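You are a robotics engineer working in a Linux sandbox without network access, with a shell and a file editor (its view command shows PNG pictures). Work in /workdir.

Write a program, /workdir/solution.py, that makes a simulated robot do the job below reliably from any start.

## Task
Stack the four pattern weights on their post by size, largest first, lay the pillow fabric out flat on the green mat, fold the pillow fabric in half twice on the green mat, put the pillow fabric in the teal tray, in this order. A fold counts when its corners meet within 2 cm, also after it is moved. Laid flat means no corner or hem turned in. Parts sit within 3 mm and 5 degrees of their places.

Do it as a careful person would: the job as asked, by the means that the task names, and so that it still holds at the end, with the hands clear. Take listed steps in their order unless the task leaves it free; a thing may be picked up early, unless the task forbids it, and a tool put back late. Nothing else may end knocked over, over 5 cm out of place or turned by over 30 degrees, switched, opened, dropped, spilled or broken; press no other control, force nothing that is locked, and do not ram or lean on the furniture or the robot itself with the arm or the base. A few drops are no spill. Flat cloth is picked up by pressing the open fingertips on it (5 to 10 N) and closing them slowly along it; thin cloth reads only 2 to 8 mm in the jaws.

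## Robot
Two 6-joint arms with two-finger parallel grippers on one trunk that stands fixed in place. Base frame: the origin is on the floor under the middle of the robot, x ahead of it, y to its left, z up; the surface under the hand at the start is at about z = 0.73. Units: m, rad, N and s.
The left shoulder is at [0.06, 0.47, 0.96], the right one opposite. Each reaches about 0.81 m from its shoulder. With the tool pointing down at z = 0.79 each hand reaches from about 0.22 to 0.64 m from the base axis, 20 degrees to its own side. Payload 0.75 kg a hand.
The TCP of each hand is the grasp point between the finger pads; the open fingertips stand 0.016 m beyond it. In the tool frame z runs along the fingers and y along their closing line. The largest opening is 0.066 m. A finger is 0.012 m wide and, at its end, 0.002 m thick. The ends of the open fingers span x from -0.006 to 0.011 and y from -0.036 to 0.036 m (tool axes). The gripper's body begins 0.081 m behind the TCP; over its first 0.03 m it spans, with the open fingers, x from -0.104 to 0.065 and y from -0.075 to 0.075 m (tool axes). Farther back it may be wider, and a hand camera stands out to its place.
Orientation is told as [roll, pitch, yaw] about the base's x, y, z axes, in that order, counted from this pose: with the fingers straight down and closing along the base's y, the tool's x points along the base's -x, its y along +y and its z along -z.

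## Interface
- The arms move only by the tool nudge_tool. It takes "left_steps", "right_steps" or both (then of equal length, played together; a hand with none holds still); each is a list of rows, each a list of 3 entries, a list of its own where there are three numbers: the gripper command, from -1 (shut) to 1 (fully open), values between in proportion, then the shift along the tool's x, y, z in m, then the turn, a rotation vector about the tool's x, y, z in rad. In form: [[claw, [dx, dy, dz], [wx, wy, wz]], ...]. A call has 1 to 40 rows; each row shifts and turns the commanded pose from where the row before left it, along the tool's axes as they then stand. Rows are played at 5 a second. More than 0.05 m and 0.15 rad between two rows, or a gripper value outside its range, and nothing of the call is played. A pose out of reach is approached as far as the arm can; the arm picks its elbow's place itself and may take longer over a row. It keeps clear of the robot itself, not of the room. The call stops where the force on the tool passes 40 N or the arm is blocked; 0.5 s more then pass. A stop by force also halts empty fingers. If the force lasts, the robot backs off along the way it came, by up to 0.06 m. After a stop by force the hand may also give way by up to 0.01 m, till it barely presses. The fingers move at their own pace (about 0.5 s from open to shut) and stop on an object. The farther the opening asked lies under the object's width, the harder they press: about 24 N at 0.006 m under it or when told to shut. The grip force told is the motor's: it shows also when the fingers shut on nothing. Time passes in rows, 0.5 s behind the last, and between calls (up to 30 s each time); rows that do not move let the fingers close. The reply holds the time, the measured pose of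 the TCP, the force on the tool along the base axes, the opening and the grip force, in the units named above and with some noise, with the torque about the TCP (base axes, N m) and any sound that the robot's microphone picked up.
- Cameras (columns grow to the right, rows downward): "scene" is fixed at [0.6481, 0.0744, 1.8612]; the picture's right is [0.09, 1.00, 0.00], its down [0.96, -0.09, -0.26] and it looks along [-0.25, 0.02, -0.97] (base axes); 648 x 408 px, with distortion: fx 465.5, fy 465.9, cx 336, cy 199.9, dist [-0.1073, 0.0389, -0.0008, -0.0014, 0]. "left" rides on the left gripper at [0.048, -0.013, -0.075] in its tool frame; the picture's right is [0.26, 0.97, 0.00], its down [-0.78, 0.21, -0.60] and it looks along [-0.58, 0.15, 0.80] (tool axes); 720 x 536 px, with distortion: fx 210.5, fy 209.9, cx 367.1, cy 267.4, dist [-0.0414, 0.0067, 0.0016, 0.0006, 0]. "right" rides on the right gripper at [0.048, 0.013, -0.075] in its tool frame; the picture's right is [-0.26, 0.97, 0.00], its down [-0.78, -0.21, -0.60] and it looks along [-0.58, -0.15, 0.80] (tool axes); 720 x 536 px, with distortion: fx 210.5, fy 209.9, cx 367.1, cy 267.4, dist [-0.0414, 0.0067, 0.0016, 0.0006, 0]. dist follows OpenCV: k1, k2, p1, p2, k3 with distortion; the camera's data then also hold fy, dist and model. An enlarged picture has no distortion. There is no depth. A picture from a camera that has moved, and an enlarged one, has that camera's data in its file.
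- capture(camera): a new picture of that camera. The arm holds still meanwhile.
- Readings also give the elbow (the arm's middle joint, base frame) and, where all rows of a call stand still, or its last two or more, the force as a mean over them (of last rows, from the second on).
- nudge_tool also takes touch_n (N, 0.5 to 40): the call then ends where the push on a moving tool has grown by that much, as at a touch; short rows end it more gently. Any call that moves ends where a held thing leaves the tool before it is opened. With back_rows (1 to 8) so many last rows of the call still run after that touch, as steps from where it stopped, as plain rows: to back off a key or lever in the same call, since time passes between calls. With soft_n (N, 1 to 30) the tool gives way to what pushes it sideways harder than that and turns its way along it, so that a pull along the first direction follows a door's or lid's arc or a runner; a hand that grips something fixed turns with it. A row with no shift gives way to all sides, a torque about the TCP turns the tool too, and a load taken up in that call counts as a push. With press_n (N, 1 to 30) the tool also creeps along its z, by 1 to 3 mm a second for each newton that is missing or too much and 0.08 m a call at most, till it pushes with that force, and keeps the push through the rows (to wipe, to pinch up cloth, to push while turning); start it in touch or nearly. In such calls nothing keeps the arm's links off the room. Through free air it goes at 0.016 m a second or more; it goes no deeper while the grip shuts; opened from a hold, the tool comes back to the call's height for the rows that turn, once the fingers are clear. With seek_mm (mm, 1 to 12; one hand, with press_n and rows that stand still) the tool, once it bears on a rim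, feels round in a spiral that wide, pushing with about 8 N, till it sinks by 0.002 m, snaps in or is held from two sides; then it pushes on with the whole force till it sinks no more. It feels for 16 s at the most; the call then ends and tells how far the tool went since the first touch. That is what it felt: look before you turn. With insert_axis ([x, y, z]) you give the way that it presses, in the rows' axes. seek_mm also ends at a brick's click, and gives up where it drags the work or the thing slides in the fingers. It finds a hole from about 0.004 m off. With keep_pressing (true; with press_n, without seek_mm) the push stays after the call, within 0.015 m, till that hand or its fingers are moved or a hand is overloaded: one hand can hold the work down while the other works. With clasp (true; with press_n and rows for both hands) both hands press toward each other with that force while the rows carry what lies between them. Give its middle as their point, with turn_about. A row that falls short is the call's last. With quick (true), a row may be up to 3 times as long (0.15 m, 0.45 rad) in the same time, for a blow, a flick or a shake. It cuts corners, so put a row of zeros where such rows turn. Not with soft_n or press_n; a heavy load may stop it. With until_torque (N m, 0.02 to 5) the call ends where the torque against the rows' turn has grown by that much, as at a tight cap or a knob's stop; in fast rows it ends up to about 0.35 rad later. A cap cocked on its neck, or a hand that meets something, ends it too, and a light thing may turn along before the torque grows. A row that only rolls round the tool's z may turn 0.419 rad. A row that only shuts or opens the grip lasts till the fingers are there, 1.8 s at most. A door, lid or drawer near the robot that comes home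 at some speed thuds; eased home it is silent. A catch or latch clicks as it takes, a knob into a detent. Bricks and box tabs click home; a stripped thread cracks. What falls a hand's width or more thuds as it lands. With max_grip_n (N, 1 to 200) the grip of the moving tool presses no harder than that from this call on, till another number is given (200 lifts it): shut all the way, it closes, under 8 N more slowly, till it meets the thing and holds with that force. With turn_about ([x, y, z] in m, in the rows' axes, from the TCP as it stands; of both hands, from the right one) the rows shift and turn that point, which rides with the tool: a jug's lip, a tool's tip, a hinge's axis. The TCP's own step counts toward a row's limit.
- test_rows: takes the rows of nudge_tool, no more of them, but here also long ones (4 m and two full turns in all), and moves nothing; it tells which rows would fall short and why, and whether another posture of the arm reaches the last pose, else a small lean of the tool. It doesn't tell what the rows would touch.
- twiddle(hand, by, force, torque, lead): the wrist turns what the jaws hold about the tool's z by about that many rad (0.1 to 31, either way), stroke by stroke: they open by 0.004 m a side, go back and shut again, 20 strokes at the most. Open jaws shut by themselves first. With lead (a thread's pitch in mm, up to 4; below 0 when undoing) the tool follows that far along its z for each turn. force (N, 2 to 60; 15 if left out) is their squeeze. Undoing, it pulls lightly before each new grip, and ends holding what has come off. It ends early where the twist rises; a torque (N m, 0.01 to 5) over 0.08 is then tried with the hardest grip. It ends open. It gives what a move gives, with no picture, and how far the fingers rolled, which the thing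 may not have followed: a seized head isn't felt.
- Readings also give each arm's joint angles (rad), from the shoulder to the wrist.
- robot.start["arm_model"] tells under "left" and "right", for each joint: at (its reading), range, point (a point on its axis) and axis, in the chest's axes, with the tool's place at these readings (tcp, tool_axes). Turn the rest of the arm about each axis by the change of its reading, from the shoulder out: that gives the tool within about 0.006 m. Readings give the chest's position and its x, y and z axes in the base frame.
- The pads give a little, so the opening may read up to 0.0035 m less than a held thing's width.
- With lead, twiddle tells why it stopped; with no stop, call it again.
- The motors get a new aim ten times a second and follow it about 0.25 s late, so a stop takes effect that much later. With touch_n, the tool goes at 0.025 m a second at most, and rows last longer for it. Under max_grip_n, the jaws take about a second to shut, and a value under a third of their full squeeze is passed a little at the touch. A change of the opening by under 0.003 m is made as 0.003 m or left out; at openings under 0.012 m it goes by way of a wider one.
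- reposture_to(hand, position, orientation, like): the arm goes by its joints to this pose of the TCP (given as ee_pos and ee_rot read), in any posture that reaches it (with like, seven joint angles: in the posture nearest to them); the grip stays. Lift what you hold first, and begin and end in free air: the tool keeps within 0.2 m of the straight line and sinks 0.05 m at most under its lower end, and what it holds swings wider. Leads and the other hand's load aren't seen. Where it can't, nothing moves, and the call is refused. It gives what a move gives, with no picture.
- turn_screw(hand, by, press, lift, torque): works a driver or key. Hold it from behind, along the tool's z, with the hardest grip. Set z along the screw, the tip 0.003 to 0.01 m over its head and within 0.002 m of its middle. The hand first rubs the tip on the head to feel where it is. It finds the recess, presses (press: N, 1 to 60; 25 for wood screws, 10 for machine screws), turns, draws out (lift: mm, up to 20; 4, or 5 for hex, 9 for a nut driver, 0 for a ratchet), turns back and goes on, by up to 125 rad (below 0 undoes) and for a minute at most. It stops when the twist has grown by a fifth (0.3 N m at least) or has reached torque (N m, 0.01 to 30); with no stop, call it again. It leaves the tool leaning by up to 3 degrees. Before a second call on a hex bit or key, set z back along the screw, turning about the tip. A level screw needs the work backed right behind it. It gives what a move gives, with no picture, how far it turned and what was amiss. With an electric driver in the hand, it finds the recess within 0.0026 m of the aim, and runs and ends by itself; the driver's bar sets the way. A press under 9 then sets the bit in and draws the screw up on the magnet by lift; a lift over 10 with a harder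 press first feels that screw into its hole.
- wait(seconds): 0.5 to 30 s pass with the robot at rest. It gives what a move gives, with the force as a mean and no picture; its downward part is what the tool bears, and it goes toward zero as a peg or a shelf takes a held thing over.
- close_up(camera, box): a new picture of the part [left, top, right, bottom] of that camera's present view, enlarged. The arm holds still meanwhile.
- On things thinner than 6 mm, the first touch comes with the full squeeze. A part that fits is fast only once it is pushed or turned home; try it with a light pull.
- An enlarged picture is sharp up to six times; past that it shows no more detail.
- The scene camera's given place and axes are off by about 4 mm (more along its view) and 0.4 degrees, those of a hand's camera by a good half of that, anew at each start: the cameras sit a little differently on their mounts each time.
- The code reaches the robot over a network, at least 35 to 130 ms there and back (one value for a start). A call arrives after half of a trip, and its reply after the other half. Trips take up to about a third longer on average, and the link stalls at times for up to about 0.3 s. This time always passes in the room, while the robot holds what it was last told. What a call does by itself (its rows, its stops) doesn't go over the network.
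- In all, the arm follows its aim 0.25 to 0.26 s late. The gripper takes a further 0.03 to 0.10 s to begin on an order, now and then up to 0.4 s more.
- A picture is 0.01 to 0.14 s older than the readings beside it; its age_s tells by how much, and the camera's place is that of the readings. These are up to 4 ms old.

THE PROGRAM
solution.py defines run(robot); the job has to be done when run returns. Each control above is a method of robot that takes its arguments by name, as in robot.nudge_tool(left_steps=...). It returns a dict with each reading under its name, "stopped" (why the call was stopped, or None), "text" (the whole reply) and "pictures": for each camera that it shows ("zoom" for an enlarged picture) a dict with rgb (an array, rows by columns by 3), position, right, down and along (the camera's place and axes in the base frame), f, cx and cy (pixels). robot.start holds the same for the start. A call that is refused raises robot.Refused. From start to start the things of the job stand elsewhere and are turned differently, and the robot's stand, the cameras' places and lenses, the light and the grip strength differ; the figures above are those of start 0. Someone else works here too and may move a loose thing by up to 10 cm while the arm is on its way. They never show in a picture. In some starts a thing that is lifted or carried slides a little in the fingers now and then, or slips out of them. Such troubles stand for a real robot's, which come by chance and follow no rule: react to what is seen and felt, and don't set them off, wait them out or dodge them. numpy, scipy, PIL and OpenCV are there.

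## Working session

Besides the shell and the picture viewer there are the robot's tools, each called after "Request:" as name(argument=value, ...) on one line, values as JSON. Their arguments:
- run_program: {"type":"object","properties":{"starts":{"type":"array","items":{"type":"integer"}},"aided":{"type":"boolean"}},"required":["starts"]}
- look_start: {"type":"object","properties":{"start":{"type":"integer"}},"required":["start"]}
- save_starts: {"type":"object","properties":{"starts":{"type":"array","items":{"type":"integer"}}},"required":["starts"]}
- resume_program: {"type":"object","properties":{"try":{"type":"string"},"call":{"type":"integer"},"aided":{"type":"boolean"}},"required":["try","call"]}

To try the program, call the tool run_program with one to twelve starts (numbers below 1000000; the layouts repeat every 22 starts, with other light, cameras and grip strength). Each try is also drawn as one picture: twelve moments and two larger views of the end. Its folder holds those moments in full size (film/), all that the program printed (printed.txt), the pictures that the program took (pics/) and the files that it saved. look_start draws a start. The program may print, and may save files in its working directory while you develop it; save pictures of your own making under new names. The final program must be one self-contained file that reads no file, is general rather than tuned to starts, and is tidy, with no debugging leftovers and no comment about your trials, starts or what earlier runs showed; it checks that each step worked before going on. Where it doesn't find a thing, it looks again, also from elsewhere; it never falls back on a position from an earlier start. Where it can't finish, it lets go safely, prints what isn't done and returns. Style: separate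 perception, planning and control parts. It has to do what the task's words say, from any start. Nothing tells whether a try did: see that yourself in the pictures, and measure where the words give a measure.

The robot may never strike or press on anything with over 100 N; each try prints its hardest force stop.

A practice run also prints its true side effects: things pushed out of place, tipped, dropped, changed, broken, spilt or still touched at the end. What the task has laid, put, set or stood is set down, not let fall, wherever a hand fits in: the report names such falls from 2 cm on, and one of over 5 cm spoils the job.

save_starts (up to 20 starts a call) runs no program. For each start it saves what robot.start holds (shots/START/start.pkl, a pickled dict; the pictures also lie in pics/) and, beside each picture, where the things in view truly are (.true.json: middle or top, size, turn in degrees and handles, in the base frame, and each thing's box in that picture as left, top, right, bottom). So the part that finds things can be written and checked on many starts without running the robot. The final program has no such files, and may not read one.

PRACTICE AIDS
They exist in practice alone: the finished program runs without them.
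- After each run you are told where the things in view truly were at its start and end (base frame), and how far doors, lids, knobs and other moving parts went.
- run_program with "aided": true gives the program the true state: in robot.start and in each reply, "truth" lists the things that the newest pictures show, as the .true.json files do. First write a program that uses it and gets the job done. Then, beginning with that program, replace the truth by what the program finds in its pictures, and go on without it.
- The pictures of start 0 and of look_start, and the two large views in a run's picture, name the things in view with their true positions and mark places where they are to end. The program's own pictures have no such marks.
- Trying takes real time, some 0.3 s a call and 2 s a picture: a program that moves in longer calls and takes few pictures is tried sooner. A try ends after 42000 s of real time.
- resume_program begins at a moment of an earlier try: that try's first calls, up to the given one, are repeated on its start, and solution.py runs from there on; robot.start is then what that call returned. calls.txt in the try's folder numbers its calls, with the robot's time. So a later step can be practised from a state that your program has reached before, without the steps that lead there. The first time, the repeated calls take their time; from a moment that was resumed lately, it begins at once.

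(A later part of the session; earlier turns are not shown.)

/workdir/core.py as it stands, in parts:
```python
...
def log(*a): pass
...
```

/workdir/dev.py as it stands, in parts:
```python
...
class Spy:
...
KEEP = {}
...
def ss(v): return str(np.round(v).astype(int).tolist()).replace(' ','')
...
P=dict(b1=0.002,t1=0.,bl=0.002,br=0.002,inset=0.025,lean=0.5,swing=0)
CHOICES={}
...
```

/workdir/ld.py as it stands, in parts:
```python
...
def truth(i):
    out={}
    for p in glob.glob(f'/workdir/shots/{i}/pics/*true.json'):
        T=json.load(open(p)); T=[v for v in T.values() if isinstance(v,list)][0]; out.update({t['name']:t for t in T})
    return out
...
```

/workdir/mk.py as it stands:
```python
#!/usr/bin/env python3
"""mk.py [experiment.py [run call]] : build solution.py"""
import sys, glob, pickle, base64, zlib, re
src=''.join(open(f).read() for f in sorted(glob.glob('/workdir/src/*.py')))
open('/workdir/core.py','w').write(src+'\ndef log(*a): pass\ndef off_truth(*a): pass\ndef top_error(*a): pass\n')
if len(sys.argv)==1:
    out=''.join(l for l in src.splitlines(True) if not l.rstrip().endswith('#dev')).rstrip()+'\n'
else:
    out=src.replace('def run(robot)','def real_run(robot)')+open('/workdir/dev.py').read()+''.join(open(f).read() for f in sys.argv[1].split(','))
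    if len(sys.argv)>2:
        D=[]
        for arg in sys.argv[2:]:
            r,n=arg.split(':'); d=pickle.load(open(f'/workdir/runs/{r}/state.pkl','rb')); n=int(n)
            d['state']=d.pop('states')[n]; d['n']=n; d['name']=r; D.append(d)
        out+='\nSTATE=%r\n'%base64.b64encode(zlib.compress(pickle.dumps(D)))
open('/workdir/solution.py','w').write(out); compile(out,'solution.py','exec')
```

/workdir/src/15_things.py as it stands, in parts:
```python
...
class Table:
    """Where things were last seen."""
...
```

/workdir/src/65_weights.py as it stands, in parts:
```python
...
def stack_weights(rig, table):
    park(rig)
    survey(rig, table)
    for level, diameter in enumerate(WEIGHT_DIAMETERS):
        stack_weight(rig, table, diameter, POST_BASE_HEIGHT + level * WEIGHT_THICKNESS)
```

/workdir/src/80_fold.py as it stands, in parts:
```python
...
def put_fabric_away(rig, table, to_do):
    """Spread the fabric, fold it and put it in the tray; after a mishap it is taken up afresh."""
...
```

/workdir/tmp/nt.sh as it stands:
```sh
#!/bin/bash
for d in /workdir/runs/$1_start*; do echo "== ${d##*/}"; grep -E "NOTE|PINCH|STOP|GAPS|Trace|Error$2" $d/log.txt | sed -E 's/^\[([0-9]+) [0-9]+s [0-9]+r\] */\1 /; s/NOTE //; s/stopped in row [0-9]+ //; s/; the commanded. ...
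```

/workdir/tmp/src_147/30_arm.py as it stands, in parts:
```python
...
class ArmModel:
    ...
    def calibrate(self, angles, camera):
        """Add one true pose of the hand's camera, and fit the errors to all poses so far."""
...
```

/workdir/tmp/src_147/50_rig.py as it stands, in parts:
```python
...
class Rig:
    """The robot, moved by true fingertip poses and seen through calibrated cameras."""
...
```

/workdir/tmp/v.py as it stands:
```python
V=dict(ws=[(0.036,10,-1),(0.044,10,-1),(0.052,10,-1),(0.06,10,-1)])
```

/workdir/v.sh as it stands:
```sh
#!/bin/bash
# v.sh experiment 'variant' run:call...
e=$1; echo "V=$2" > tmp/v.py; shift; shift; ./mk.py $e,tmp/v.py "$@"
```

```bash
cd /workdir; cat e74.py; cat fig.py | cut -c1-200; ./v.sh fig.py,e74.py "{'from':4,'to':5,'keep':{'side':'right'}}" 133_start22:175; cat src/40_fabric_plan.py | sed -n '150,290p'
```

```text
def s1(rig,table,seen): seen,KEEP['side']=turn_strip(rig,table,seen); return seen
STAGES=[fold_lengthwise,s1,lambda r,t,s:fold_crosswise(r,t,s,KEEP['side']),turn_packet,lambda r,t,s:even_corners(r,t,s,KEEP['side'],FIG),lambda r,t,s:put_in_tray(r,t,KEEP['side'],FIG)]
def main(robot):
    rig,table=resumed(robot); P.update(V.get('P',{})); log('NOTE',str(V).replace("'",'').replace(' ','')); seen=look_afresh(rig,table); KEEP.update({'side':'right',**V.get('keep',{})})
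    for k in range(V.get('from',0),V.get('to',6)):
        seen=STAGES[k](rig,table,seen); log('NOTE at',Spy.n)
FIG=np.float32(np.frombuffer(base64.b64decode(b'c7bDtmm34rdctnO0zbF4r3arYaICJRApZCryKgUr1SoJKz4rTytNKy8rBCveKrcqvCk7KKkelKn1r22zmrU1t/m3g7cptjS0nrDVqlMatyZAJ04ixqVarpOyOLUCty64mLjLuNK45riyuKG4gbbWtou3
        inward = SIDE[hand] * unit(middles[1] - middles[0])
        end = next(place for place in middle + np.arange(-0.03, 0.2, 0.001)[:, None] * inward if seen.depth(place) > 0)
        grips[hand], cost = plan_pinch(arms[hand], table, end + 0.03 * inward, inward, CREASE_PLEAT.width, 0.0)
        log('cost', cost, grips[hand].point, grips[hand].axes[:, 2])  #dev
        if cost > 10:
            raise Mishap("the crease is out of reach")
    return grips


def plan_trail(grips, ahead):
    """The poses through which two hands lift the fabric by its crease, and trail it down toward the robot:
    so far that both halves are drawn straight."""
    middle = (grips["left"].point + grips["right"].point) / 2
    stations = [(0.0, 0.17), (0.135, 0.17), (0.12, 0.143), (0.05, 0.123), (0.0, 0.08), (-0.05, 0.02), (-0.12, 0.008)]
    paths = {hand: [] for hand in HANDS}
    for (way, height), (hand, grip) in product(stations, grips.items()):
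        place = middle[:2] + way * ahead
        tilt = turn(-np.clip(3 * (place[0] - 0.47), 0, 0.7) * np.r_[leftward(ahead), 0])
        paths[hand].append(Pose(above(place, height) + grip.point - middle, tilt @ grip.axes))
    return {hand: path[:2] for hand, path in paths.items()}, {hand: path[2:] for hand, path in paths.items()}


def turning_stages(table, lying, goal):
    """The places through which folded fabric is slid and turned to a goal, giving way sideways to what stands around."""
    stages = []
    for share in np.linspace(0, 1, 12):
        stage = Rectangle((1 - share) * lying.middle + share * goal.middle, lying.size, (1 - share) * lying.yaw + share * goal.yaw)
        room = min(share, 1 - share) * 0.2
        stages.append(min((stage._replace(middle=stage.middle + [0, aside]) for aside in np.linspace(-room, room, 21)),
                          key=lambda option: 30 * crowding(table, option) + length(option.middle - stage.middle)))
    return stages


def plan_strip_turn(arms, table, lying, side):
    """The poses through which shut fingertips turn the strip, till the end that lay on one side points at the robot."""
    goal = Rectangle(np.array([0.492, 0.005 + table.mat.middle[1] / 4]), None, SIDE[side] * 1.59)
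    paths = {hand: [] for hand in HANDS}
    for stage, hand in product(turning_stages(table, lying, goal), HANDS):
        place = stage.place((0.0, SIDE[hand] * (0.13 if hand == side else 0.095)))
        facing = heading(stage.yaw - goal.yaw / 2 - 0.75 * SIDE[hand])
        pose, _ = hand_pose(arms[hand], above(place, 0.002), facing, table.obstacles, STROKING_JAWS, lean=0.3 * arms[hand].outward(place))
        paths[hand].append(raised(pose, 0.005 * length(pose.axes[2, :2])))
    return paths


def plan_end_grips(seen, side):
    """The poses with one fingertip on the mat before the strip's near end and the other on both its layers,
    and the way along the strip. Its open side is given."""
    corners = seen.hem(-1)
    across = unit(corners["left"].place - corners["right"].place)
    ahead, grips = -leftward(across), {}
    for hand, corner in corners.items():
        inward = -SIDE[hand] * across
        place = corner.place + END_INSET[hand == side] * inward
        edge = (seen.nearest(place + 0.004 * inward - 0.005 * ahead) - place) @ ahead
        grips[hand] = Pose(above(place + (edge + END_PLEAT.width / 2 - 0.006) * ahead, 0.0045),
                           turn(-0.05 * np.r_[across, 0]) @ hand_axes(across, END_LEAN[hand], inward))
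    return grips, ahead


def plan_end_carry(arms, table, grips, middle, ahead, stations):
    """The poses through which both hands carry the strip's end. A station tells how far the end goes ahead of
    a place, how high it is, and how far the fingers point back, so that the end will fall forward."""
    across, half = leftward(ahead), 0.505 * length(grips["left"].point - grips["right"].point)
    paths = {hand: [] for hand in HANDS}
    for (way, height, tilt), hand in product(stations, HANDS):
        point = above(middle + way * ahead + SIDE[hand] * half * across, height)
        options = [Pose(point, turn(back * np.r_[across, 0]) @ hand_axes(across, END_LEAN[hand] + more, -SIDE[hand] * across))
                   for back in np.arange(tilt, -0.31, -0.05) for more in (0.0, 0.07, 0.14)]
        paths[hand].append(next((pose for pose in options if arms[hand].overreach(*pose) < -0.004), options[-1]))
    return paths


def plan_end_place(lower, grips, side):
    """From the strip's far half: its loose corner, the middle of the place where its other end belongs, and the way along it."""
    corners = {hand: lower.tip_toward(np.array([1.0, SIDE[hand]])).place for hand in HANDS}
    across = unit(corners["left"] - corners["right"])
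    half = 0.495 * length(grips["left"].point - grips["right"].point)
    return corners[side], corners[side] - SIDE[side] * (END_INSET[True] + half) * across, -leftward(across)


def over_corner(corner, inward, height):
    """An upright hand at some way inside a packet's loose corner, with its jaws closing along the long hems."""
    return Pose(above(corner.place + inward @ corner.axes, height), hand_axes(-leftward(corner.axes[0])))


def plan_end_press(corner):
    """The way by which shut fingertips come down from behind on the packet's open end, near its loose corner."""
    return [over_corner(corner, (back, 0.008), height) for back, height in ((0.05, 0.04), (0.045, 0.02), (0.016, 0.016), (0.016, 0.005))]


def plan_tug(packet, corner):
    """The poses that pin the packet's inner layer, where it stands out at the closed end, and that bear on the uppermost one."""
    along, inward = corner.axes
    places = {"left": packet.tip_toward(0.6 * along - inward).place + [-0.014, 0.008] @ corner.axes,
              "right": corner.place + [0.07, 0.016] @ corner.axes}
    return {hand: Pose(above(place, 0.003), hand_axes(-leftward(along), 0.33, -SIDE[hand] * along)) for hand, place in places.items()}


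def plan_corner_looks(corner):
    """Two poses from which a hand's camera looks down on a loose corner, past the walls of a tray."""
    return [shifted(over_corner(corner, (back, 0.025), 0.1), -0.05 * leftward(corner.axes[0])) for back in (0.02, 0.11)]


def plan_packet_turn(arm, table, lying):
    """The poses through which the left hand's open fingertips turn the packet, till it lies before the tray
    with its closed end toward that."""
    tray, mat = table.vessels["teal tray"].outline, table.mat
    place = mat.place(np.clip(mat.local(tray.place((0.0, -0.34))), (-0.115, -0.13), (0.05, 0.13)))
    return [plan_pinch(arm, table, stage.middle, heading(stage.yaw - 0.2), FULL_OPENING, 0.0)[0]
            for stage in turning_stages(table, lying, Rectangle(place, None, tray.yaw - np.pi / 2))]


def held_across(spot, ahead, span, height):
    """Both hands' points when they hold an edge across a spot, some way ahead of its middle."""
    return {hand: above(spot.place((ahead, SIDE[hand] * span / 2)), height) for hand in HANDS}


def landing(drop, height):
    """For fabric that hangs down by a drop: how far short of its place and how high the held edge
    goes on the way down, so that the rest trails out behind it."""
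    return [(drop + 0.05, drop + 0.04), (drop + 0.05, drop + 0.015), (0.78 * drop, 0.78 * drop),
            (0.03, 0.02 + height), (0.0, height)]


def plan_carry(arms, table, facings, stations):
    """Each holding hand's poses through stations, which tell the fingertips' points by hand.

    Two hands that hold the fabric up lean away from each other, so that they keep clear of it."""
    paths = {hand: [] for hand in stations[0]}
    for station in stations:
        middle = np.mean(list(station.values()), axis=0)
        for hand, point in station.items():
            lean = unit((middle - point)[:2]) * max(point[2] - TABLE_Z, 1.2 - 7 * length((middle - point)[:2]))
            outward = bearing(arms[hand].outward(point))
            facing = heading(outward + np.clip(wrapped(bearing(facings[hand]) - outward), -2.4, 2.4))
            paths[hand].append(hand_pose(arms[hand], point, facing, table.obstacles, 0.03, 0.3, lean=lean,
                                         inside=table.vessels.get(table.vessel_at(point)))[0])
    return paths
```

Request:
resume_program(try="133_start22", call=175, aided=true)

```text
start 22: the program ran to its end; ended at 270 s after 19 calls; force stops 0; side effects: none; picture: runs/147_start22/film.png
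truly, at the start (base frame, m): weight post middle [0.554, -0.252, 0.772], turned 93.0 degrees; large pattern weight middle [0.424, -0.294, 0.744], turned -69.0 degrees; medium pattern weight middle [0.313, -0.263, 0.744], turned -69.0 degrees; small pattern weight middle [0.332, -0.328, 0.744], turned -79.0 degrees; tiny pattern weight middle [0.396, -0.222, 0.744], turned -69.0 degrees; pillow fabric middle [0.685, 0.479, 0.753], its own corners [[0.739, 0.59, 0.745], [0.573, 0.54, 0.739], [0.615, 0.371, 0.739], [0.809, 0.431, 0.747]], 27% lying open; green mat top [0.475, 0.075, 0.73], turned 90.0 degrees; fabric tray top [0.39, 0.48, 0.734], turned -93.0 degrees; pattern weight tray middle [0.369, -0.283, 0.736], turned -69.0 degrees; teal tray middle [0.39, 0.48, 0.75], turned -93.0 degrees
truly, at the end (base frame, m): weight post middle [0.554, -0.252, 0.772], turned 93.0 degrees; large pattern weight middle [0.424, -0.294, 0.744], turned -69.0 degrees; medium pattern weight middle [0.313, -0.263, 0.744], turned -69.0 degrees; small pattern weight middle [0.332, -0.328, 0.744], turned -79.0 degrees; tiny pattern weight middle [0.396, -0.222, 0.744], turned -69.0 degrees; pillow fabric middle [0.416, 0.007, 0.735], its own corners [[0.512, -0.06, 0.75], [0.517, -0.052, 0.731], [0.528, -0.057, 0.731], [0.533, -0.054, 0.735]], 27% lying open; green mat top [0.475, 0.075, 0.73], turned 90.0 degrees; fabric tray top [0.39, 0.48, 0.734], turned -93.0 degrees; pattern weight tray middle [0.369, -0.283, 0.736], turned -69.0 degrees; teal tray middle [0.39, 0.48, 0.75], turned -93.0 degrees
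ven_corners(r,t,s,KEEP['side'],FIG),lambda r,t,s:put_in_tray(r,t,KEEP['side'],FIG)]
                                                                                                        ~~~~~~~~~~~~^^^^^^^^^^^^^^^^^^^^^^^^
  File "solution.py", line 2213, in even_corners
    uppermost, gap = corner_gap(rig, table, "right", corner, figure)
                     ~~~~~~~~~~^^^^^^^^^^^^^^^^^^^^^^^^^^^^^^^^^^^^^
  File "solution.py", line 2183, in corner_gap
    raise Mishap("the packet's corners do not lie open on each other")
<run_path>.Mishap: the packet's corners do not lie open on each other
```

```bash
cd /workdir; bash tmp/nt.sh 147; cat src/20_fabric_view.py | sed -n '150,275p'; ls runs/147_start22 runs/147_start22/pics
```

```text
== 147_start22
177 {from:4,to:5,keep:{side:right}}|190 FOLD[26,[-10,-4,20],[-6,4,1],[6,-1,1],[10,2,5]]|190 size [23,5] 1.089|194 fit 0.42 [-14.5   0.4   1.1]|194 Traceback (most recent call last):|    seen=STAGES[k](rig,table,seen); log('at',Spy.n)|
    def worst_shortfall(self):
        return max(self.shortfall((index - 1, index)) for index in range(4))

    def disorder(self, way):
        """Zero for a far (1) or near (-1) hem that lies at full length with open corners, and more the worse it lies."""
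        line = self.HEMS[way]
        return 0.03 * np.sum(~self.open_corners()[list(line)]) + max(self.shortfall(line) - 0.02, 0)

    def deepest_dent(self):
        """How far the rim falls back behind the straight lines from corner to corner."""
        places = np.array([corner.place for corner in self.corners()])
        return max(-self.depth(place) for place in np.linspace(places, np.roll(places, 1, axis=0), 30).reshape(-1, 2))

    def is_spread(self):
        return self.area > 0.09 and min(map(self.shortfall, self.HEMS.values())) < 0.075

    def is_flat(self):
        return (self.area > 0.972 * FABRIC_SIZE.prod() and self.open_corners().all() and self.deepest_dent() < 0.017
                and self.worst_shortfall() < 0.02)


def tip_near(view, tip, spread=0.022):
    """A tip of the fabric as a closer picture shows it; as it was, if it is not to be seen."""
    top = TopView(view, tip.place, 0.13, 0.001, 0.002)
    for patch in fabric_patches(top)[:1]:
        rim = Silhouette(top, patch).rim
        near = rim[length(rim - tip.place) < spread]
        if len(near):
            return tip._replace(place=near[np.argmin(near @ tip.inward)])
    return tip


def lower_layers_end(view, strip):
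    """The side on which the lower layer stands out at the end of a strip that lies with its hems on the far side."""
    ends = [corner.place for corner in strip.hem(1).values()]
    shift = mirror_line(view, np.mean(ends, axis=0) - 0.04 * strip.box.axes[:, 0], strip.box.axes[:, 1])
    return "left" if (shift or 0.0) < 0 else "right"


# Where the four corners of a packet lie, and the ways from there along its long and its short hems.
LooseCorner = namedtuple("LooseCorner", "place axes")


def loose_corner(packet, side):
    """The loose corner of a packet that lies with its closed end to the left, and was folded open on a given side."""
    axes = np.array([packet.box.axes[:, 1], -SIDE[side] * packet.box.axes[:, 0]])
    return LooseCorner(packet.tip_toward(-axes.sum(0)).place, axes)


def outermost_corner(views, corner):
    """Where the lines of sight to the very tip of a packet's loose corner meet; None if it does not show."""
    sights = []
    for view in views:
        top = TopView(view, corner.place, 0.06, 0.0005)
        for patch in fabric_patches(top)[:1]:
            rim = top.outline(patch)
            ray = unit(above(rim[np.argmin(rim @ corner.axes.sum(0))]) - view.pose.point)
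            sights.append((np.eye(3) - np.outer(ray, ray), view.pose.point))
    if len(sights) < 2:
        return None
    return np.linalg.solve(sum(across for across, _ in sights), sum(across @ origin for across, origin in sights))


def uppermost_corner(views, corner, figure):
    """The corner of a packet's uppermost layer, found by laying the print of a flat corner on it; None if it does not show."""
    def surface(along, across, yaw, height, sag, curl):
        """The points of a corner, by the millimetre, that sags and then curls up toward its short hem."""
        slopes = np.interp(np.arange(60), [17, 27, 39, 49], [curl, sag, sag, 0.0])
        short, rise = (np.cumsum(part[::-1])[::-1, None] for part in (1 - np.cos(slopes), np.sin(slopes)))
        grid = np.mgrid[:60, :36] + np.array([along + short, across + 0 * short])
        return above(corner.place + millimetres(grid) @ corner.axes @ turn(yaw * UP)[:2, :2]) + 0.001 * (height + rise[..., None]) * UP

    def flat_fit(yaw):
        places = corner.place + millimetres(np.mgrid[6:130, -16:84]) @ corner.axes @ turn(yaw * UP)[:2, :2]
        shown = print_of(views[0].sample(above(places, 0.008)))
        _, score, _, (across, along) = cv2.minMaxLoc(cv2.matchTemplate(shown, figure[26:, 4:], cv2.TM_CCOEFF_NORMED))
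        return score, along - 20, across - 20, yaw

    def misfit(shape):
        shown = [print_of(view.sample(surface(*shape))) for view in views]
        return -np.mean([np.corrcoef(seen[part].ravel(), figure[part].ravel())[0, 1]
                         for seen, part in product(shown, (np.s_[2:25, 2:36], np.s_[2:60, 2:36]))])

    flat = max(map(flat_fit, np.linspace(-0.2, 0.2, 9)))[1:]
    first = np.array(min((flat + rest for rest in product((4, 8, 12, 16), (-0.4, -0.1, 0.2), np.arange(0, 1.3, 0.25))), key=misfit))
    fit = minimize(misfit, first, method="Nelder-Mead",
                   options=dict(initial_simplex=np.vstack([first, first + np.diag([1.5, 1.5, 0.04, 2, 0.15, 0.15])]), xatol=0.01))
    log('NOTE fit', round(-fit.fun, 2), fit.x[3:].round(1))  #dev
    return surface(*fit.x)[0, 0] if fit.fun < -0.7 else None


def fabric_extent(view):
    """A rectangle around the fabric, wherever it is on the table; None if it is not to be seen."""
    top = TopView(view, WORK_AREA.middle, 0.75, 0.002, 0.02)
    patches = [patch for patch in fabric_patches(top)
               if top.area(patch) > 0.004 and WORK_AREA.depth(top.places[patch].mean(0)) > 0]
    return Rectangle.around(top.outline(patches[0])) if patches else None


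# The lowest point of hanging fabric, and the bearing along which the fabric lies flat just above it.
HangingTip = namedtuple("HangingTip", "point plane")


def hanging_tip(views, region, heights):
    """The lowest tip of fabric that hangs over a region, between two heights, as all the pictures
    allow it; None if none hangs there."""
    step = 0.003
    local = np.array(list(product(*(np.arange(-half, half + step / 2, step) for half in region.size / 2))))
    points = np.array([above(region.place(local), height) for height in np.arange(*heights, step)])
    masks = [cv2.erode(cv2.dilate(255 * np.uint8(orange_coloured(view.rgb)), np.ones((13, 13))), np.ones((9, 9)))
             for view in views]
    filled = np.all([view.sample(points, mask) > 127 for view, mask in zip(views, masks)], axis=0)
    levels = np.nonzero(filled.any(1))[0]
    levels = max(np.split(levels, 1 + np.nonzero(np.diff(levels) * step > 0.025)[0]), key=len)
    if len(levels) * step < 0.015:
        return None
    lowest, body = points[levels[0]][filled[levels[0]]][0], points[filled]
    end = body[(length(body - lowest) < 0.05) & (body[:, 2] < lowest[2] + 0.023), :2]
    middle = body[length(body - lowest) < 0.025, :2].mean(0)
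    sights = np.array([bearing(middle - view.pose.point[:2]) for view in views])
    widths = np.ptp(end @ leftward(heading(sights).T), axis=0)
    planes = np.linspace(0, np.pi, 36, endpoint=False)
    misfit = length(0.004 + 0.044 * np.abs(np.sin(planes[:, None] - sights)) - widths)
    return HangingTip(np.r_[middle, lowest[2]], planes[np.argmin(misfit)])


runs/147_start22:
calls.txt
film
film.png
log.txt
pics
printed.txt
solution.py
state.pkl
views.pkl

runs/147_start22/pics:
208_zoom.json
208_zoom.png
209_scene.json
209_scene.png
210_scene.json
210_scene.png
212_scene.json
212_scene.png
213_scene.json
213_scene.png
214_zoom.json
214_zoom.png
221_scene.json
221_scene.png
222_scene.json
222_scene.png
223_zoom.json
223_zoom.png
225_zoom.json
225_zoom.png
227_zoom.json
227_zoom.png
```

```bash
cd /workdir; cat ld.py; python3 -c "
import cv2,numpy as np
a=[cv2.imread(f'runs/147_start22/pics/{n}_zoom.png') for n in (223,225,227)]
h=500;a=[cv2.resize(x,(int(x.shape[1]*h/x.shape[0]),h)) for x in a]
cv2.imwrite('tmp/a.png',np.hstack(a))"
```

```text
import os; os.environ['OMP_NUM_THREADS']='1'
import pickle, glob, json, sys, time
from core import *
from PIL import Image
np.set_printoptions(precision=4,suppress=True,linewidth=220)
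def views(run):
    out=[]
    for d in pickle.load(open(f'/workdir/runs/{run}/views.pkl','rb')):
        v=View.__new__(View); v.__dict__.update(d); v.rgb=cv2.imdecode(d['png'],1); v.pose=Pose(*d['pose']); v.tips={h:Pose(*p) for h,p in d['tips'].items()}; v.run=run; out.append(v)
    return out
def state(run): return pickle.load(open(f'/workdir/runs/{run}/state.pkl','rb'))
def runs(pat): return sorted([os.path.basename(r) for r in glob.glob('/workdir/runs/'+pat) if os.path.exists(r+'/views.pkl')],key=lambda r:(r.split('_')[0],int(r.split('start')[1].split('_')[0])))
def start(i): return pickle.load(open(f'/workdir/shots/{i}/start.pkl','rb'))
def sheet(ims,cols,w=None,out='/workdir/tmp/a.png',labels=None):
    ims=[np.uint8(i*255) if i.dtype==bool else i for i in ims]
    ims=[np.ascontiguousarray(np.dstack([i]*3) if i.ndim==2 else i) for i in ims]
    if w: ims=[cv2.resize(i,(w,int(i.shape[0]*w/i.shape[1])),interpolation=cv2.INTER_AREA if w<i.shape[1] else cv2.INTER_CUBIC) for i in ims]
    H=max(i.shape[0] for i in ims); W=max(i.shape[1] for i in ims); M=np.zeros((H*((len(ims)+cols-1)//cols),W*cols,3),np.uint8)
    for k,i in enumerate(ims):
        i=i.copy()
        if labels:
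            for c,t in (((0,0,0),3),((255,255,0),1)): cv2.putText(i,str(labels[k]),(3,14),0,0.45,c,t,cv2.LINE_AA)
        M[H*(k//cols):H*(k//cols)+i.shape[0],W*(k%cols):W*(k%cols)+i.shape[1]]=i
    Image.fromarray(M).save(out)
def truth(i):
    out={}
    for p in glob.glob(f'/workdir/shots/{i}/pics/*true.json'):
        T=json.load(open(p)); T=[v for v in T.values() if isinstance(v,list)][0]; out.update({t['name']:t for t in T})
    return out
def rig0(i):
    class R: pass
    r=R(); r.start=start(i); return Rig(r)
```

View /workdir/tmp/a.png

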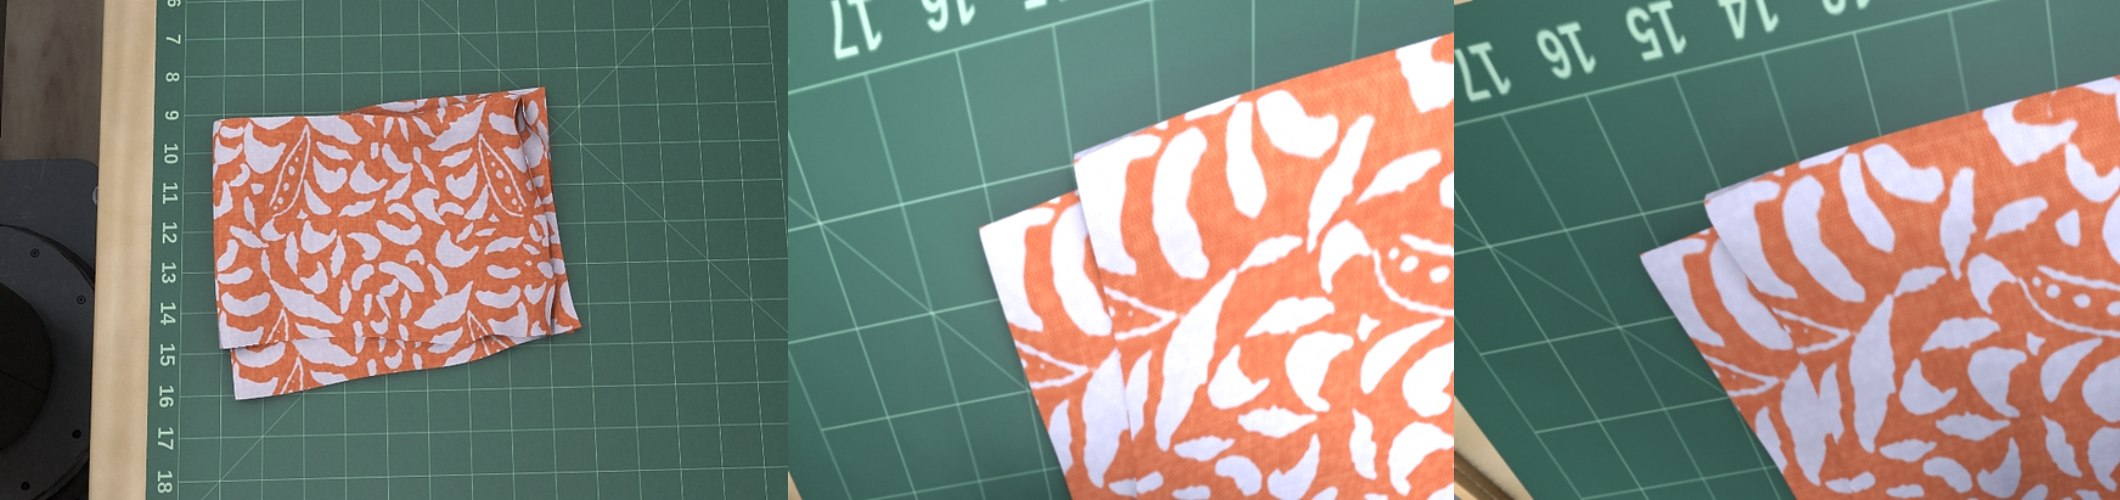

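```bash
cd /workdir; for n in 140 141 142 143 144 145 146; do bash tmp/nt.sh $n | cut -c1-900; grep -h resumed runs/${n}_*/log.txt | cut -c1-80; done; cat e73.py e76.py | cut -c1-260; head -30 runs/147_start22/log.txt | cut -c1-250
```

```text
== 140_start22
177 {ref:2,strokes:[(0.075,0.045,0.014,3.0),(0.05,0.01,0.012,3.0)],tray:1}|192 FOLD[26,[-2,11,21],[4,5,1],[-2,-5,1],[0,-10,5]]|192 size [20,6] 1.085|192 0 26 [[-16,1,21],[-10,-7,1],[0,0,1],[5,-3,5]] [287,30]|195 STOP (left hand): the force on the tool passed its limit at 40 N (the readings are from after the stop) (hand on the other arm)|196 pin 26 [[-16,1,21],[-10,-7,1],[0,0,1],[5,-3,5]] [287,30]|203 down 26 [[-16,0,22],[-10,-7,1],[0,0,2],[5,-3,6]] [287,30]|205 57 27 [[-16,0,23],[-10,-6,1],[0,0,1],[6,-2,6]] [288,19]|207 48 27 [[-16,1,23],[-11,-4,1],[0,0,1],[6,-2,6]] [290,10]|209 38 27 [[-16,2,23],[-11,-4,1],[0,0,1],[5,-3,6]] [292,-1]|211 up 24 [[-13,3,21],[-11,-4,1],[0,0,2],[6,-3,6]] [292,0]|214 down 23 [[-13,2,21],[-11,-4,1],[0,0,1],[5,-3,6]] [292,1]|216 39 23 [[-13,3,21],[-11,-4,1],[0,0,1],[5,-3,6]] [292,-11]|218 25 23 [[-13,3,21],[-11,-4,1],[0,0,1],[5,-3,6]] [292,-24]|220 13 23 [[-13
[0 0s 1056r] resumed 133_start22 175 [-1.6     0.0001 -0.0009  0.0009  0.0002  0
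== 141_start22
177 {ref:2,strokes:[(0.075,0.045,0.014,3.0),(0.05,0.01,0.012,3.0)],tray:0}|192 FOLD[27,[-3,12,21],[4,4,1],[-2,-6,1],[0,-10,5]]|192 size [20,6] 1.084|192 0 27 [[-17,2,21],[-10,-5,1],[0,0,1],[5,-2,5]] [290,27]|196 pin 27 [[-17,2,21],[-10,-5,1],[0,0,1],[5,-2,5]] [290,27]|199 down 27 [[-17,1,21],[-10,-6,1],[0,0,1],[5,-1,5]] [291,33]|201 71 27 [[-17,1,21],[-10,-6,1],[0,0,1],[5,-2,5]] [293,24]|203 62 25 [[-15,1,20],[-10,-6,1],[0,0,1],[5,-2,5]] [289,21]|205 52 23 [[-2,-3,23],[-9,-7,1],[0,0,1],[6,1,6]] [287,21]|207 up 21 [[1,-2,19],[-9,-7,1],[0,0,1],[4,1,6]] [286,21]|210 down 22 [[0,-3,21],[-10,-6,1],[0,0,1],[4,1,7]] [289,23]|212 42 24 [[1,-5,23],[-9,-7,1],[0,0,2],[4,1,7]] [289,19]|214 28 33 [[15,-8,22],[-10,-6,0],[0,0,1],[4,1,6]] [289,18]|216 17 35 [[19,-8,21],[-10,-6,0],[0,0,1],[4,1,4]] [289,18]|218 up 24 [[5,-1,20],[-10,-5,1],[0,0,1],[2,2,6]] [289,21]|223 end 24 [[6,-1,20],[-9,-7,1],[0,0,1],[
[0 0s 0r] resumed 133_start22 175 [-1.6     0.0001 -0.0009  0.0009  0.0002  0.00
== 142_start22
177 {from:3}|192 FOLD[27,[-2,12,21],[5,4,1],[-2,-6,1],[0,-10,5]]|192 size [20,6] 1.085|192 at 192|209 FOLD[18,[-2,-1,14],[4,10,1],[-2,-1,2],[0,-7,6]]|209 size [20,7] 1.088|213 fit 0.97 [ 7.2 -0.1  0.4]|213 gap 16 [6,0,13] [-2] true 18 [[6,-1,14],[17,5,1],[6,-1,2],[0,1,6]]|213 at 213|219 STOP (left hand): LT|221 Pl0.0021|230 Pl0.0023|238 Pl0.0013|246 Pl0.0021|254 Pl0.0013|258 Traceback (most recent call last):|    seen=STAGES[k](rig,table,seen); log('at',Spy.n)|
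[0 0s 2r] resumed 133_start22 175 [-1.6     0.0001 -0.0009  0.0009  0.0002  0.00
== 143_start22
177 {from:3,P:{widths:[0.047,0.053,0.042]}}|192 FOLD[27,[-2,12,21],[5,4,1],[-2,-6,1],[0,-10,5]]|192 size [20,6] 1.086|192 at 192|209 FOLD[17,[-2,-1,14],[4,9,1],[-2,-1,2],[0,-7,6]]|209 size [19,7] 1.09|213 fit 0.96 [3.  0.1 0.5]|213 gap 7 [4,0,14] [8] true 17 [[3,0,14],[13,6,1],[3,0,2],[-3,2,6]]|213 at 213|222 Pl0.0034|231 FOLD[19,[-5,6,20],[3,5,5],[0,-6,5],[1,-4,10]]|231 size [13,-3] 1.017|231 in 5|235 fit 0.96 [10.6 -0.2  0.6]|235 gap 20 [9,-1,19] [1] true 20 [[10,-2,20],[9,6,5],[-2,3,5],[0,4,10]]|235 Traceback (most recent call last):|    seen=STAGES[k](rig,table,seen); log('at',Spy.n)|
[0 0s 1r] resumed 133_start22 175 [-1.6     0.0001 -0.0009  0.0009  0.0002  0.00
== 144_start22
177 {n:1,ridges:[(0.002,0.008,0.04,0.03,6),(0.002,0.008,0.04,0.018,6)]}|192 FOLD[26,[-3,11,21],[4,5,1],[-2,-5,1],[0,-10,5]]|192 size [20,6] 1.085|198 p 17 [[2,0,14],[10,5,1],[0,0,2],[-6,2,6]]|203 down 17 [[0,-1,1],[11,5,0],[0,0,0],[-6,2,0]]|205 shut 13 [[3,-1,2],[8,6,0],[0,0,0],[-5,2,0]]|207 open 16 [[-1,-1,2],[10,5,0],[0,0,1],[-6,2,1]]|209 up 17 [[0,-1,9],[11,5,1],[0,0,2],[-5,2,6]]|214 down 16 [[3,1,5],[10,5,0],[0,0,1],[-6,1,1]]|215 STOP (right hand): LT|217 shut 25 [[17,-10,4],[11,4,0],[0,0,2],[-6,1,7]]|219 open 20 [[10,-11,8],[11,4,0],[0,0,2],[-6,1,5]]|221 up 19 [[0,3,4],[11,6,0],[0,0,2],[-6,0,5]]|
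[0 0s 3r] resumed 133_start22 175 [-1.6     0.0001 -0.0009  0.0009  0.0002  0.00
== 145_start22
177 {from:3}|192 FOLD[27,[-3,11,21],[4,5,1],[-2,-6,1],[0,-11,5]]|192 size [20,6] 1.085|192 at 192|201 FOLD[17,[-2,0,14],[4,9,1],[-2,-1,2],[0,-7,6]]|201 size [20,8] 1.09|205 fit 0.96 [ 7.  -0.1  0.5]|205 gap 15 [6,-2,15] true 17 [[6,-2,14],[15,4,1],[5,-2,2],[-1,0,6]]|215 FOLD[18,[0,-2,9],[4,10,1],[-2,0,2],[-2,-8,5]]|215 size [19,7] 1.088|219 fit 0.95 [ 6.6 -0.1 -0. ]|219 gap 5 [3,-1,4] true 18 [[5,0,9],[16,4,1],[6,-2,2],[-1,-1,5]]|219 at 219|228 Pl0.0104|241 Pl0.0036|250 FOLD[35,[-6,16,15],[9,-10,5],[2,-17,6],[-5,11,10]]|250 size [14,5] 1.061|250 in 5|254 fit 0.96 [10.3 -0.   0.1]|254 gap 32 [29,-11,13] true 35 [[31,-10,15],[5,5,5],[-2,-2,6],[26,-9,10]]|254 Traceback (most recent call last):|    seen=STAGES[k](rig,table,seen); log('at',Spy.n)|
[0 0s 1r] resumed 133_start22 175 [-1.6     0.0001 -0.0009  0.0009  0.0002  0.00
== 146_start22
177 {ws:[(0.036,10,-1),(0.044,10,-1),(0.052,10,-1),(0.06,10,-1)]}|192 FOLD[27,[-2,11,21],[5,5,1],[-2,-6,1],[0,-11,5]]|192 size [20,6] 1.084|193 0 0.0645 [[17,-1,21],[-5,2,5],[11,6,1]] [288,27]|200 held 0.0031 [[16,-1,20],[-5,2,6],[10,6,1]] [285,21]|202 up 0.0031 [[17,-1,21],[-5,2,5],[10,6,1]] [281,34]|208 out 0.0361 [[16,0,20],[-4,1,6],[10,7,1]] [275,40]|214 held 0.0044 [[16,-1,20],[-5,1,6],[10,6,1]] [281,35]|216 up 0.0044 [[16,-1,20],[-4,1,6],[10,6,1]] [281,37]|222 out 0.0445 [[13,-1,20],[-5,1,6],[9,7,1]] [280,36]|229 held 0.0034 [[11,0,20],[-4,1,6],[9,8,1]] [272,39]|231 up 0.0034 [[11,0,20],[-4,1,6],[9,8,1]] [271,52]|237 out 0.0525 [[11,0,20],[-4,1,6],[10,7,1]] [265,44]|244 held 0.0047 [[10,-1,20],[-4,1,6],[10,7,1]] [276,34]|246 up 0.0042 [[10,0,20],[-5,1,6],[9,8,1]] [276,50]|252 out 0.0601 [[6,0,20],[-4,1,6],[10,7,1]] [275,54]|
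[0 0s 2r] resumed 133_start22 175 [-1.6     0.0001 -0.0009  0.0009  0.0002  0.00
def main(robot):
    rig,table=resumed(robot); log('NOTE',str(V).replace("'",'').replace(' ','')); seen=look_afresh(rig,table)
    if V.get('turn',1): seen=turn_packet(rig,table,seen)
    ahead,way=seen.box.axes.T; out=-ahead; C=TC3(); order=np.argsort(-C[:,2])
    def rel(tag):
        C=TC3(); Q=np.c_[(C[:,:2]-C[V['ref'],:2])@np.array([-way,out]).T,C[:,2]-730]; log('NOTE',tag,int(length(C[:,None]-C[None]).max()),ss(Q),ss(C[V['ref'],:2]))
    rel('0'); O=seen.tip_toward(out-way).place; ear=seen.tip_toward(out+0.6*way).place
    pin=ear-0.008*out-0.014*way; pl=Pose(above(pin,0.002),hand_axes(ahead,0.35,-way)); ax=hand_axes(ahead,V.get('lean',0.3),way)
    at=lambda u,v,z: Pose(above(O+u*way-v*out,z),ax)
    travel(rig,{'left':pl,'right':at(0.06,0.012,0.004)},STROKING_JAWS); press_down(rig,{'left':pl},11.0); rig.hand_view('left'); rel('pin')
    for u0,u1,v,push in V['strokes']:
        press_down(rig,{'right':at(u0,v,0.004)},push); rig.hand_view('right'); rel('down')
        for k in range(3):
            rig.move({'right':shifted(rig.goal('right'),(u1-u0)/3*way)},speed=0.04); rig.hand_view('right'); rel(round(1000*(rig.tip('right').point[:2]-O)@way))
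        rig.move({'right':raised(rig.goal('right'),0.04)},speed=0.1); rig.hand_view('right'); rel('up')
    lift_off(rig,HANDS); seen=look_afresh(rig,table); rel('end')
    if V.get('tray'): put_in_tray(rig,table,seen)
def main(robot):
    rig,table=resumed(robot); log('NOTE',str(V).replace("'",'').replace(' ','')); seen=look_afresh(rig,table); h='left'
    seen=turn_packet(rig,table,seen); corner=loose_corner(seen,'right'); way=seen.box.axes[:,1]
    def rel(tag):
        rig.hand_view(h); C=TC3(); Q=np.c_[(C[:,:2]-C[2,:2])@corner.axes.T,C[:,2]-730]; log('NOTE',tag,rig.opening(h),ss(Q[[0,3,1]]),ss(C[2,:2]))
    rel('0')
    for w,push,f in V['ws']:
        g=plan_scoop(rig.arms[h],table,seen,w); follow=f*w/2*way
        travel(rig,{h:g},w); press_down(rig,{h:g},push); close_along(rig,[h],follow,FABRIC_GRIP)
        rig.move({h:raised(shifted(g,follow),0.012)},speed=0.05,rest=2); rel('held')
        rig.move({h:raised(shifted(g,follow),0.06)},speed=0.05,rest=2); rel('up')
        press_down(rig,{h:shifted(g,follow)}); close_along(rig,[h],-follow,w); rig.move({h:raised(g,0.04)},speed=0.1); rel('out')
[0 0s 2r] resumed 133_start22 175 [-1.6     0.0001 -0.0009  0.0009  0.0002  0.0011  0.    ]
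[176 0s 4r] teal tray [0.3846 0.4801] 0.85 ('off', [-0.4, -1.9], 0.75)
[176 0s 4r] basket [0.5896 0.4074] 0.36 None
[176 0s 4r] weight tray [ 0.363  -0.2796] 0.82 ('off', [-1.0, 1.4], 0.736)
[177 0s 7r] post [ 0.5474 -0.2489] 0.79 ('off', [-1.6, 1.1], 0.772)
[177 0s 8r] teal tray [0.3845 0.4801] 0.85 ('off', [-0.5, -1.9], 0.75)
[177 0s 8r] basket [0.6822 0.4769] 0.72 None
[177 0s 8r] weight tray [ 0.3631 -0.2795] 0.83 ('off', [-0.9, 1.5], 0.736)
[177 0s 8r] NOTE {from:4,to:5,keep:{side:right}}
[179 250s 12r] post [ 0.5475 -0.2488] 0.79 ('off', [-1.5, 1.2], 0.772)
[179 250s 13r] teal tray [0.3845 0.4801] 0.85 ('off', [-0.5, -1.9], 0.75)
[179 250s 13r] basket [0.6821 0.477 ] 0.72 None
[179 250s 13r] weight tray [ 0.363  -0.2795] 0.82 ('off', [-1.0, 1.5], 0.736)
[181 250s 17r]    fabric [[0.512, -0.06, 0.751], [0.517, -0.052, 0.731], [0.528, -0.057, 0.731], [0.533, -0.055, 0.735]] open 0.27 top 0.755 {}
[181 250s 17r]    seen 0.0365 Rectangle(middle=array([0.412 , 0.0105]), size=array([0.2209, 0.1776]), yaw=np.float64(0.07709877987390296))
[184 258s 36r]    right [ 0.3215 -0.0668  0.732 ] err [1.4 1.  4.2] [ 0.3 -0.3  0.2] F [-2.3, -3.3, 13.4] o 0.0049 q [0.97 0.78 1.46 0.   0.95 0.86]
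[185 259s 44r]    right [ 0.3215 -0.0667  0.7319] err [1.4 1.1 7.2] [ 0.3 -0.3  0.2] F [-2.5, -5.2, 16.1] o 0.0049 q [0.97 0.78 1.46 0.   0.95 0.86]
[188 262s 56r] post [ 0.5476 -0.2488] 0.78 ('off', [-1.4, 1.2], 0.772)
[188 262s 56r] teal tray [0.3845 0.4801] 0.85 ('off', [-0.5, -1.9], 0.75)
[188 262s 57r] basket [0.6821 0.4769] 0.72 None
[188 262s 57r] weight tray [ 0.363  -0.2795] 0.83 ('off', [-1.0, 1.5], 0.736)
[190 262s 60r]    fabric [[0.512, -0.06, 0.75], [0.517, -0.052, 0.731], [0.528, -0.057, 0.731], [0.533, -0.054, 0.735]] open 0.27 top 0.755 {}
[190 262s 60r]    seen 0.0367 Rectangle(middle=array([0.4095, 0.0073]), size=array([0.2223, 0.1779]), yaw=np.float64(0.10469806700153245))
[190 262s 60r] NOTE FOLD[26,[-10,-4,20],[-6,4,1],[6,-1,1],[10,2,5]]
[190 262s 60r] NOTE size [23,5] 1.089
[194 269s 68r] NOTE fit 0.42 [-14.5   0.4   1.1]
[194 269s 68r] Traceback (most recent call last):
  File "solution.py", line 2350, in run
    try: main(spy)
         ~~~~^^^^^
```

```bash
cd /workdir; ./v.sh fig.py,e74.py "{'from':3}" 133_start22:175
```

```text
(no output)
```

Request:
resume_program(try="133_start22", call=175, aided=true)

```text
start 22: the program ran to its end; ended at 347 s after 69 calls; force stops 0; side effects: none; picture: runs/148_start22/film.png
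truly, at the start (base frame, m): weight post middle [0.554, -0.252, 0.772], turned 93.0 degrees; large pattern weight middle [0.424, -0.294, 0.744], turned -69.0 degrees; medium pattern weight middle [0.313, -0.263, 0.744], turned -69.0 degrees; small pattern weight middle [0.332, -0.328, 0.744], turned -79.0 degrees; tiny pattern weight middle [0.396, -0.222, 0.744], turned -69.0 degrees; pillow fabric middle [0.685, 0.479, 0.753], its own corners [[0.739, 0.59, 0.745], [0.573, 0.54, 0.739], [0.615, 0.371, 0.739], [0.809, 0.431, 0.747]], 27% lying open; green mat top [0.475, 0.075, 0.73], turned 90.0 degrees; fabric tray top [0.39, 0.48, 0.734], turned -93.0 degrees; pattern weight tray middle [0.369, -0.283, 0.736], turned -69.0 degrees; teal tray middle [0.39, 0.48, 0.75], turned -93.0 degrees
truly, at the end (base frame, m): weight post middle [0.554, -0.252, 0.772], turned 93.0 degrees; large pattern weight middle [0.424, -0.294, 0.744], turned -69.0 degrees; medium pattern weight middle [0.313, -0.263, 0.744], turned -69.0 degrees; small pattern weight middle [0.332, -0.328, 0.744], turned -79.0 degrees; tiny pattern weight middle [0.396, -0.222, 0.744], turned -69.0 degrees; pillow fabric middle [0.396, 0.469, 0.738], its own corners [[0.312, 0.376, 0.745], [0.316, 0.377, 0.735], [0.312, 0.367, 0.735], [0.313, 0.374, 0.74]], 27% lying open; green mat top [0.475, 0.075, 0.73], turned 90.0 degrees; fabric tray top [0.39, 0.48, 0.734], turned -93.0 degrees; teal tray middle [0.39, 0.48, 0.75], turned -93.0 degrees; remnant basket middle [0.687, 0.476, 0.76], turned -74.0 degrees; pattern weight tray middle [0.369, -0.283, 0.736], turned -69.0 degrees
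```

```bash
cd /workdir; bash tmp/nt.sh $(tmp/L)
```

```text
== 148_start22
177 {from:3}|192 FOLD[27,[-2,12,21],[5,4,1],[-2,-6,1],[0,-10,5]]|192 size [19,6] 1.085|192 at 192|201 FOLD[17,[-2,1,16],[4,8,1],[-2,-2,2],[0,-8,6]]|201 size [19,7] 1.088|205 fit 0.96 [ 4.9 -0.1  0.6]|205 gap 17 [8,-1,16] true 18 [[8,-2,16],[15,4,1],[5,-2,2],[-1,0,6]]|209 STOP (right hand): LT|218 FOLD[18,[-3,-4,7],[5,10,0],[-2,0,1],[-1,-7,5]]|218 size [19,6] 1.084|222 fit 0.96 [ 5.2  0.2 -0.2]|222 gap 5 [0,0,6] true 19 [[0,0,7],[14,7,0],[4,1,1],[-3,2,5]]|222 at 222|231 Pl0.0034|240 FOLD[13,[-1,2,15],[3,4,5],[-1,-6,5],[0,0,10]]|240 size [11,1] 1.03|240 in 8|244 fit 0.97 [ 9.7  0.1 -0.1]|244 gap 10 [9,0,9] true 13 [[9,-1,15],[11,2,5],[0,-1,5],[8,0,10]]|244 at 244|
```

```bash
cd /workdir; cat > e38.py <<'EOF'
def main(robot):
    rig=Rig(robot); table=Table(calibrate(rig)); KEEP.update(limit=V.get('limit',300),again=V.get('again',0),seed=V.get('seed',0)); CHOICES.update(V.get('choices',{})); P.update(V.get('P',{}))
    try:
        if V.get('weights'):
            stack_weights(rig,table); Q=np.array(Spy.truth['weight post']['centre'])
            log('NOTE W',[ss(1000*(np.array(Spy.truth[n+' pattern weight']['centre'])-[*Q[:2],0.73])) for n in ('large','medium','small','tiny')])
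        put_fabric_away(rig,table,[]); log('NOTE DONE',round(Spy.t))
    except StepFailed as e: log('NOTE FAILED',e)
EOF
./v.sh e38.py "dict(weights=1,limit=1100)"
```

```text
(no output)
```

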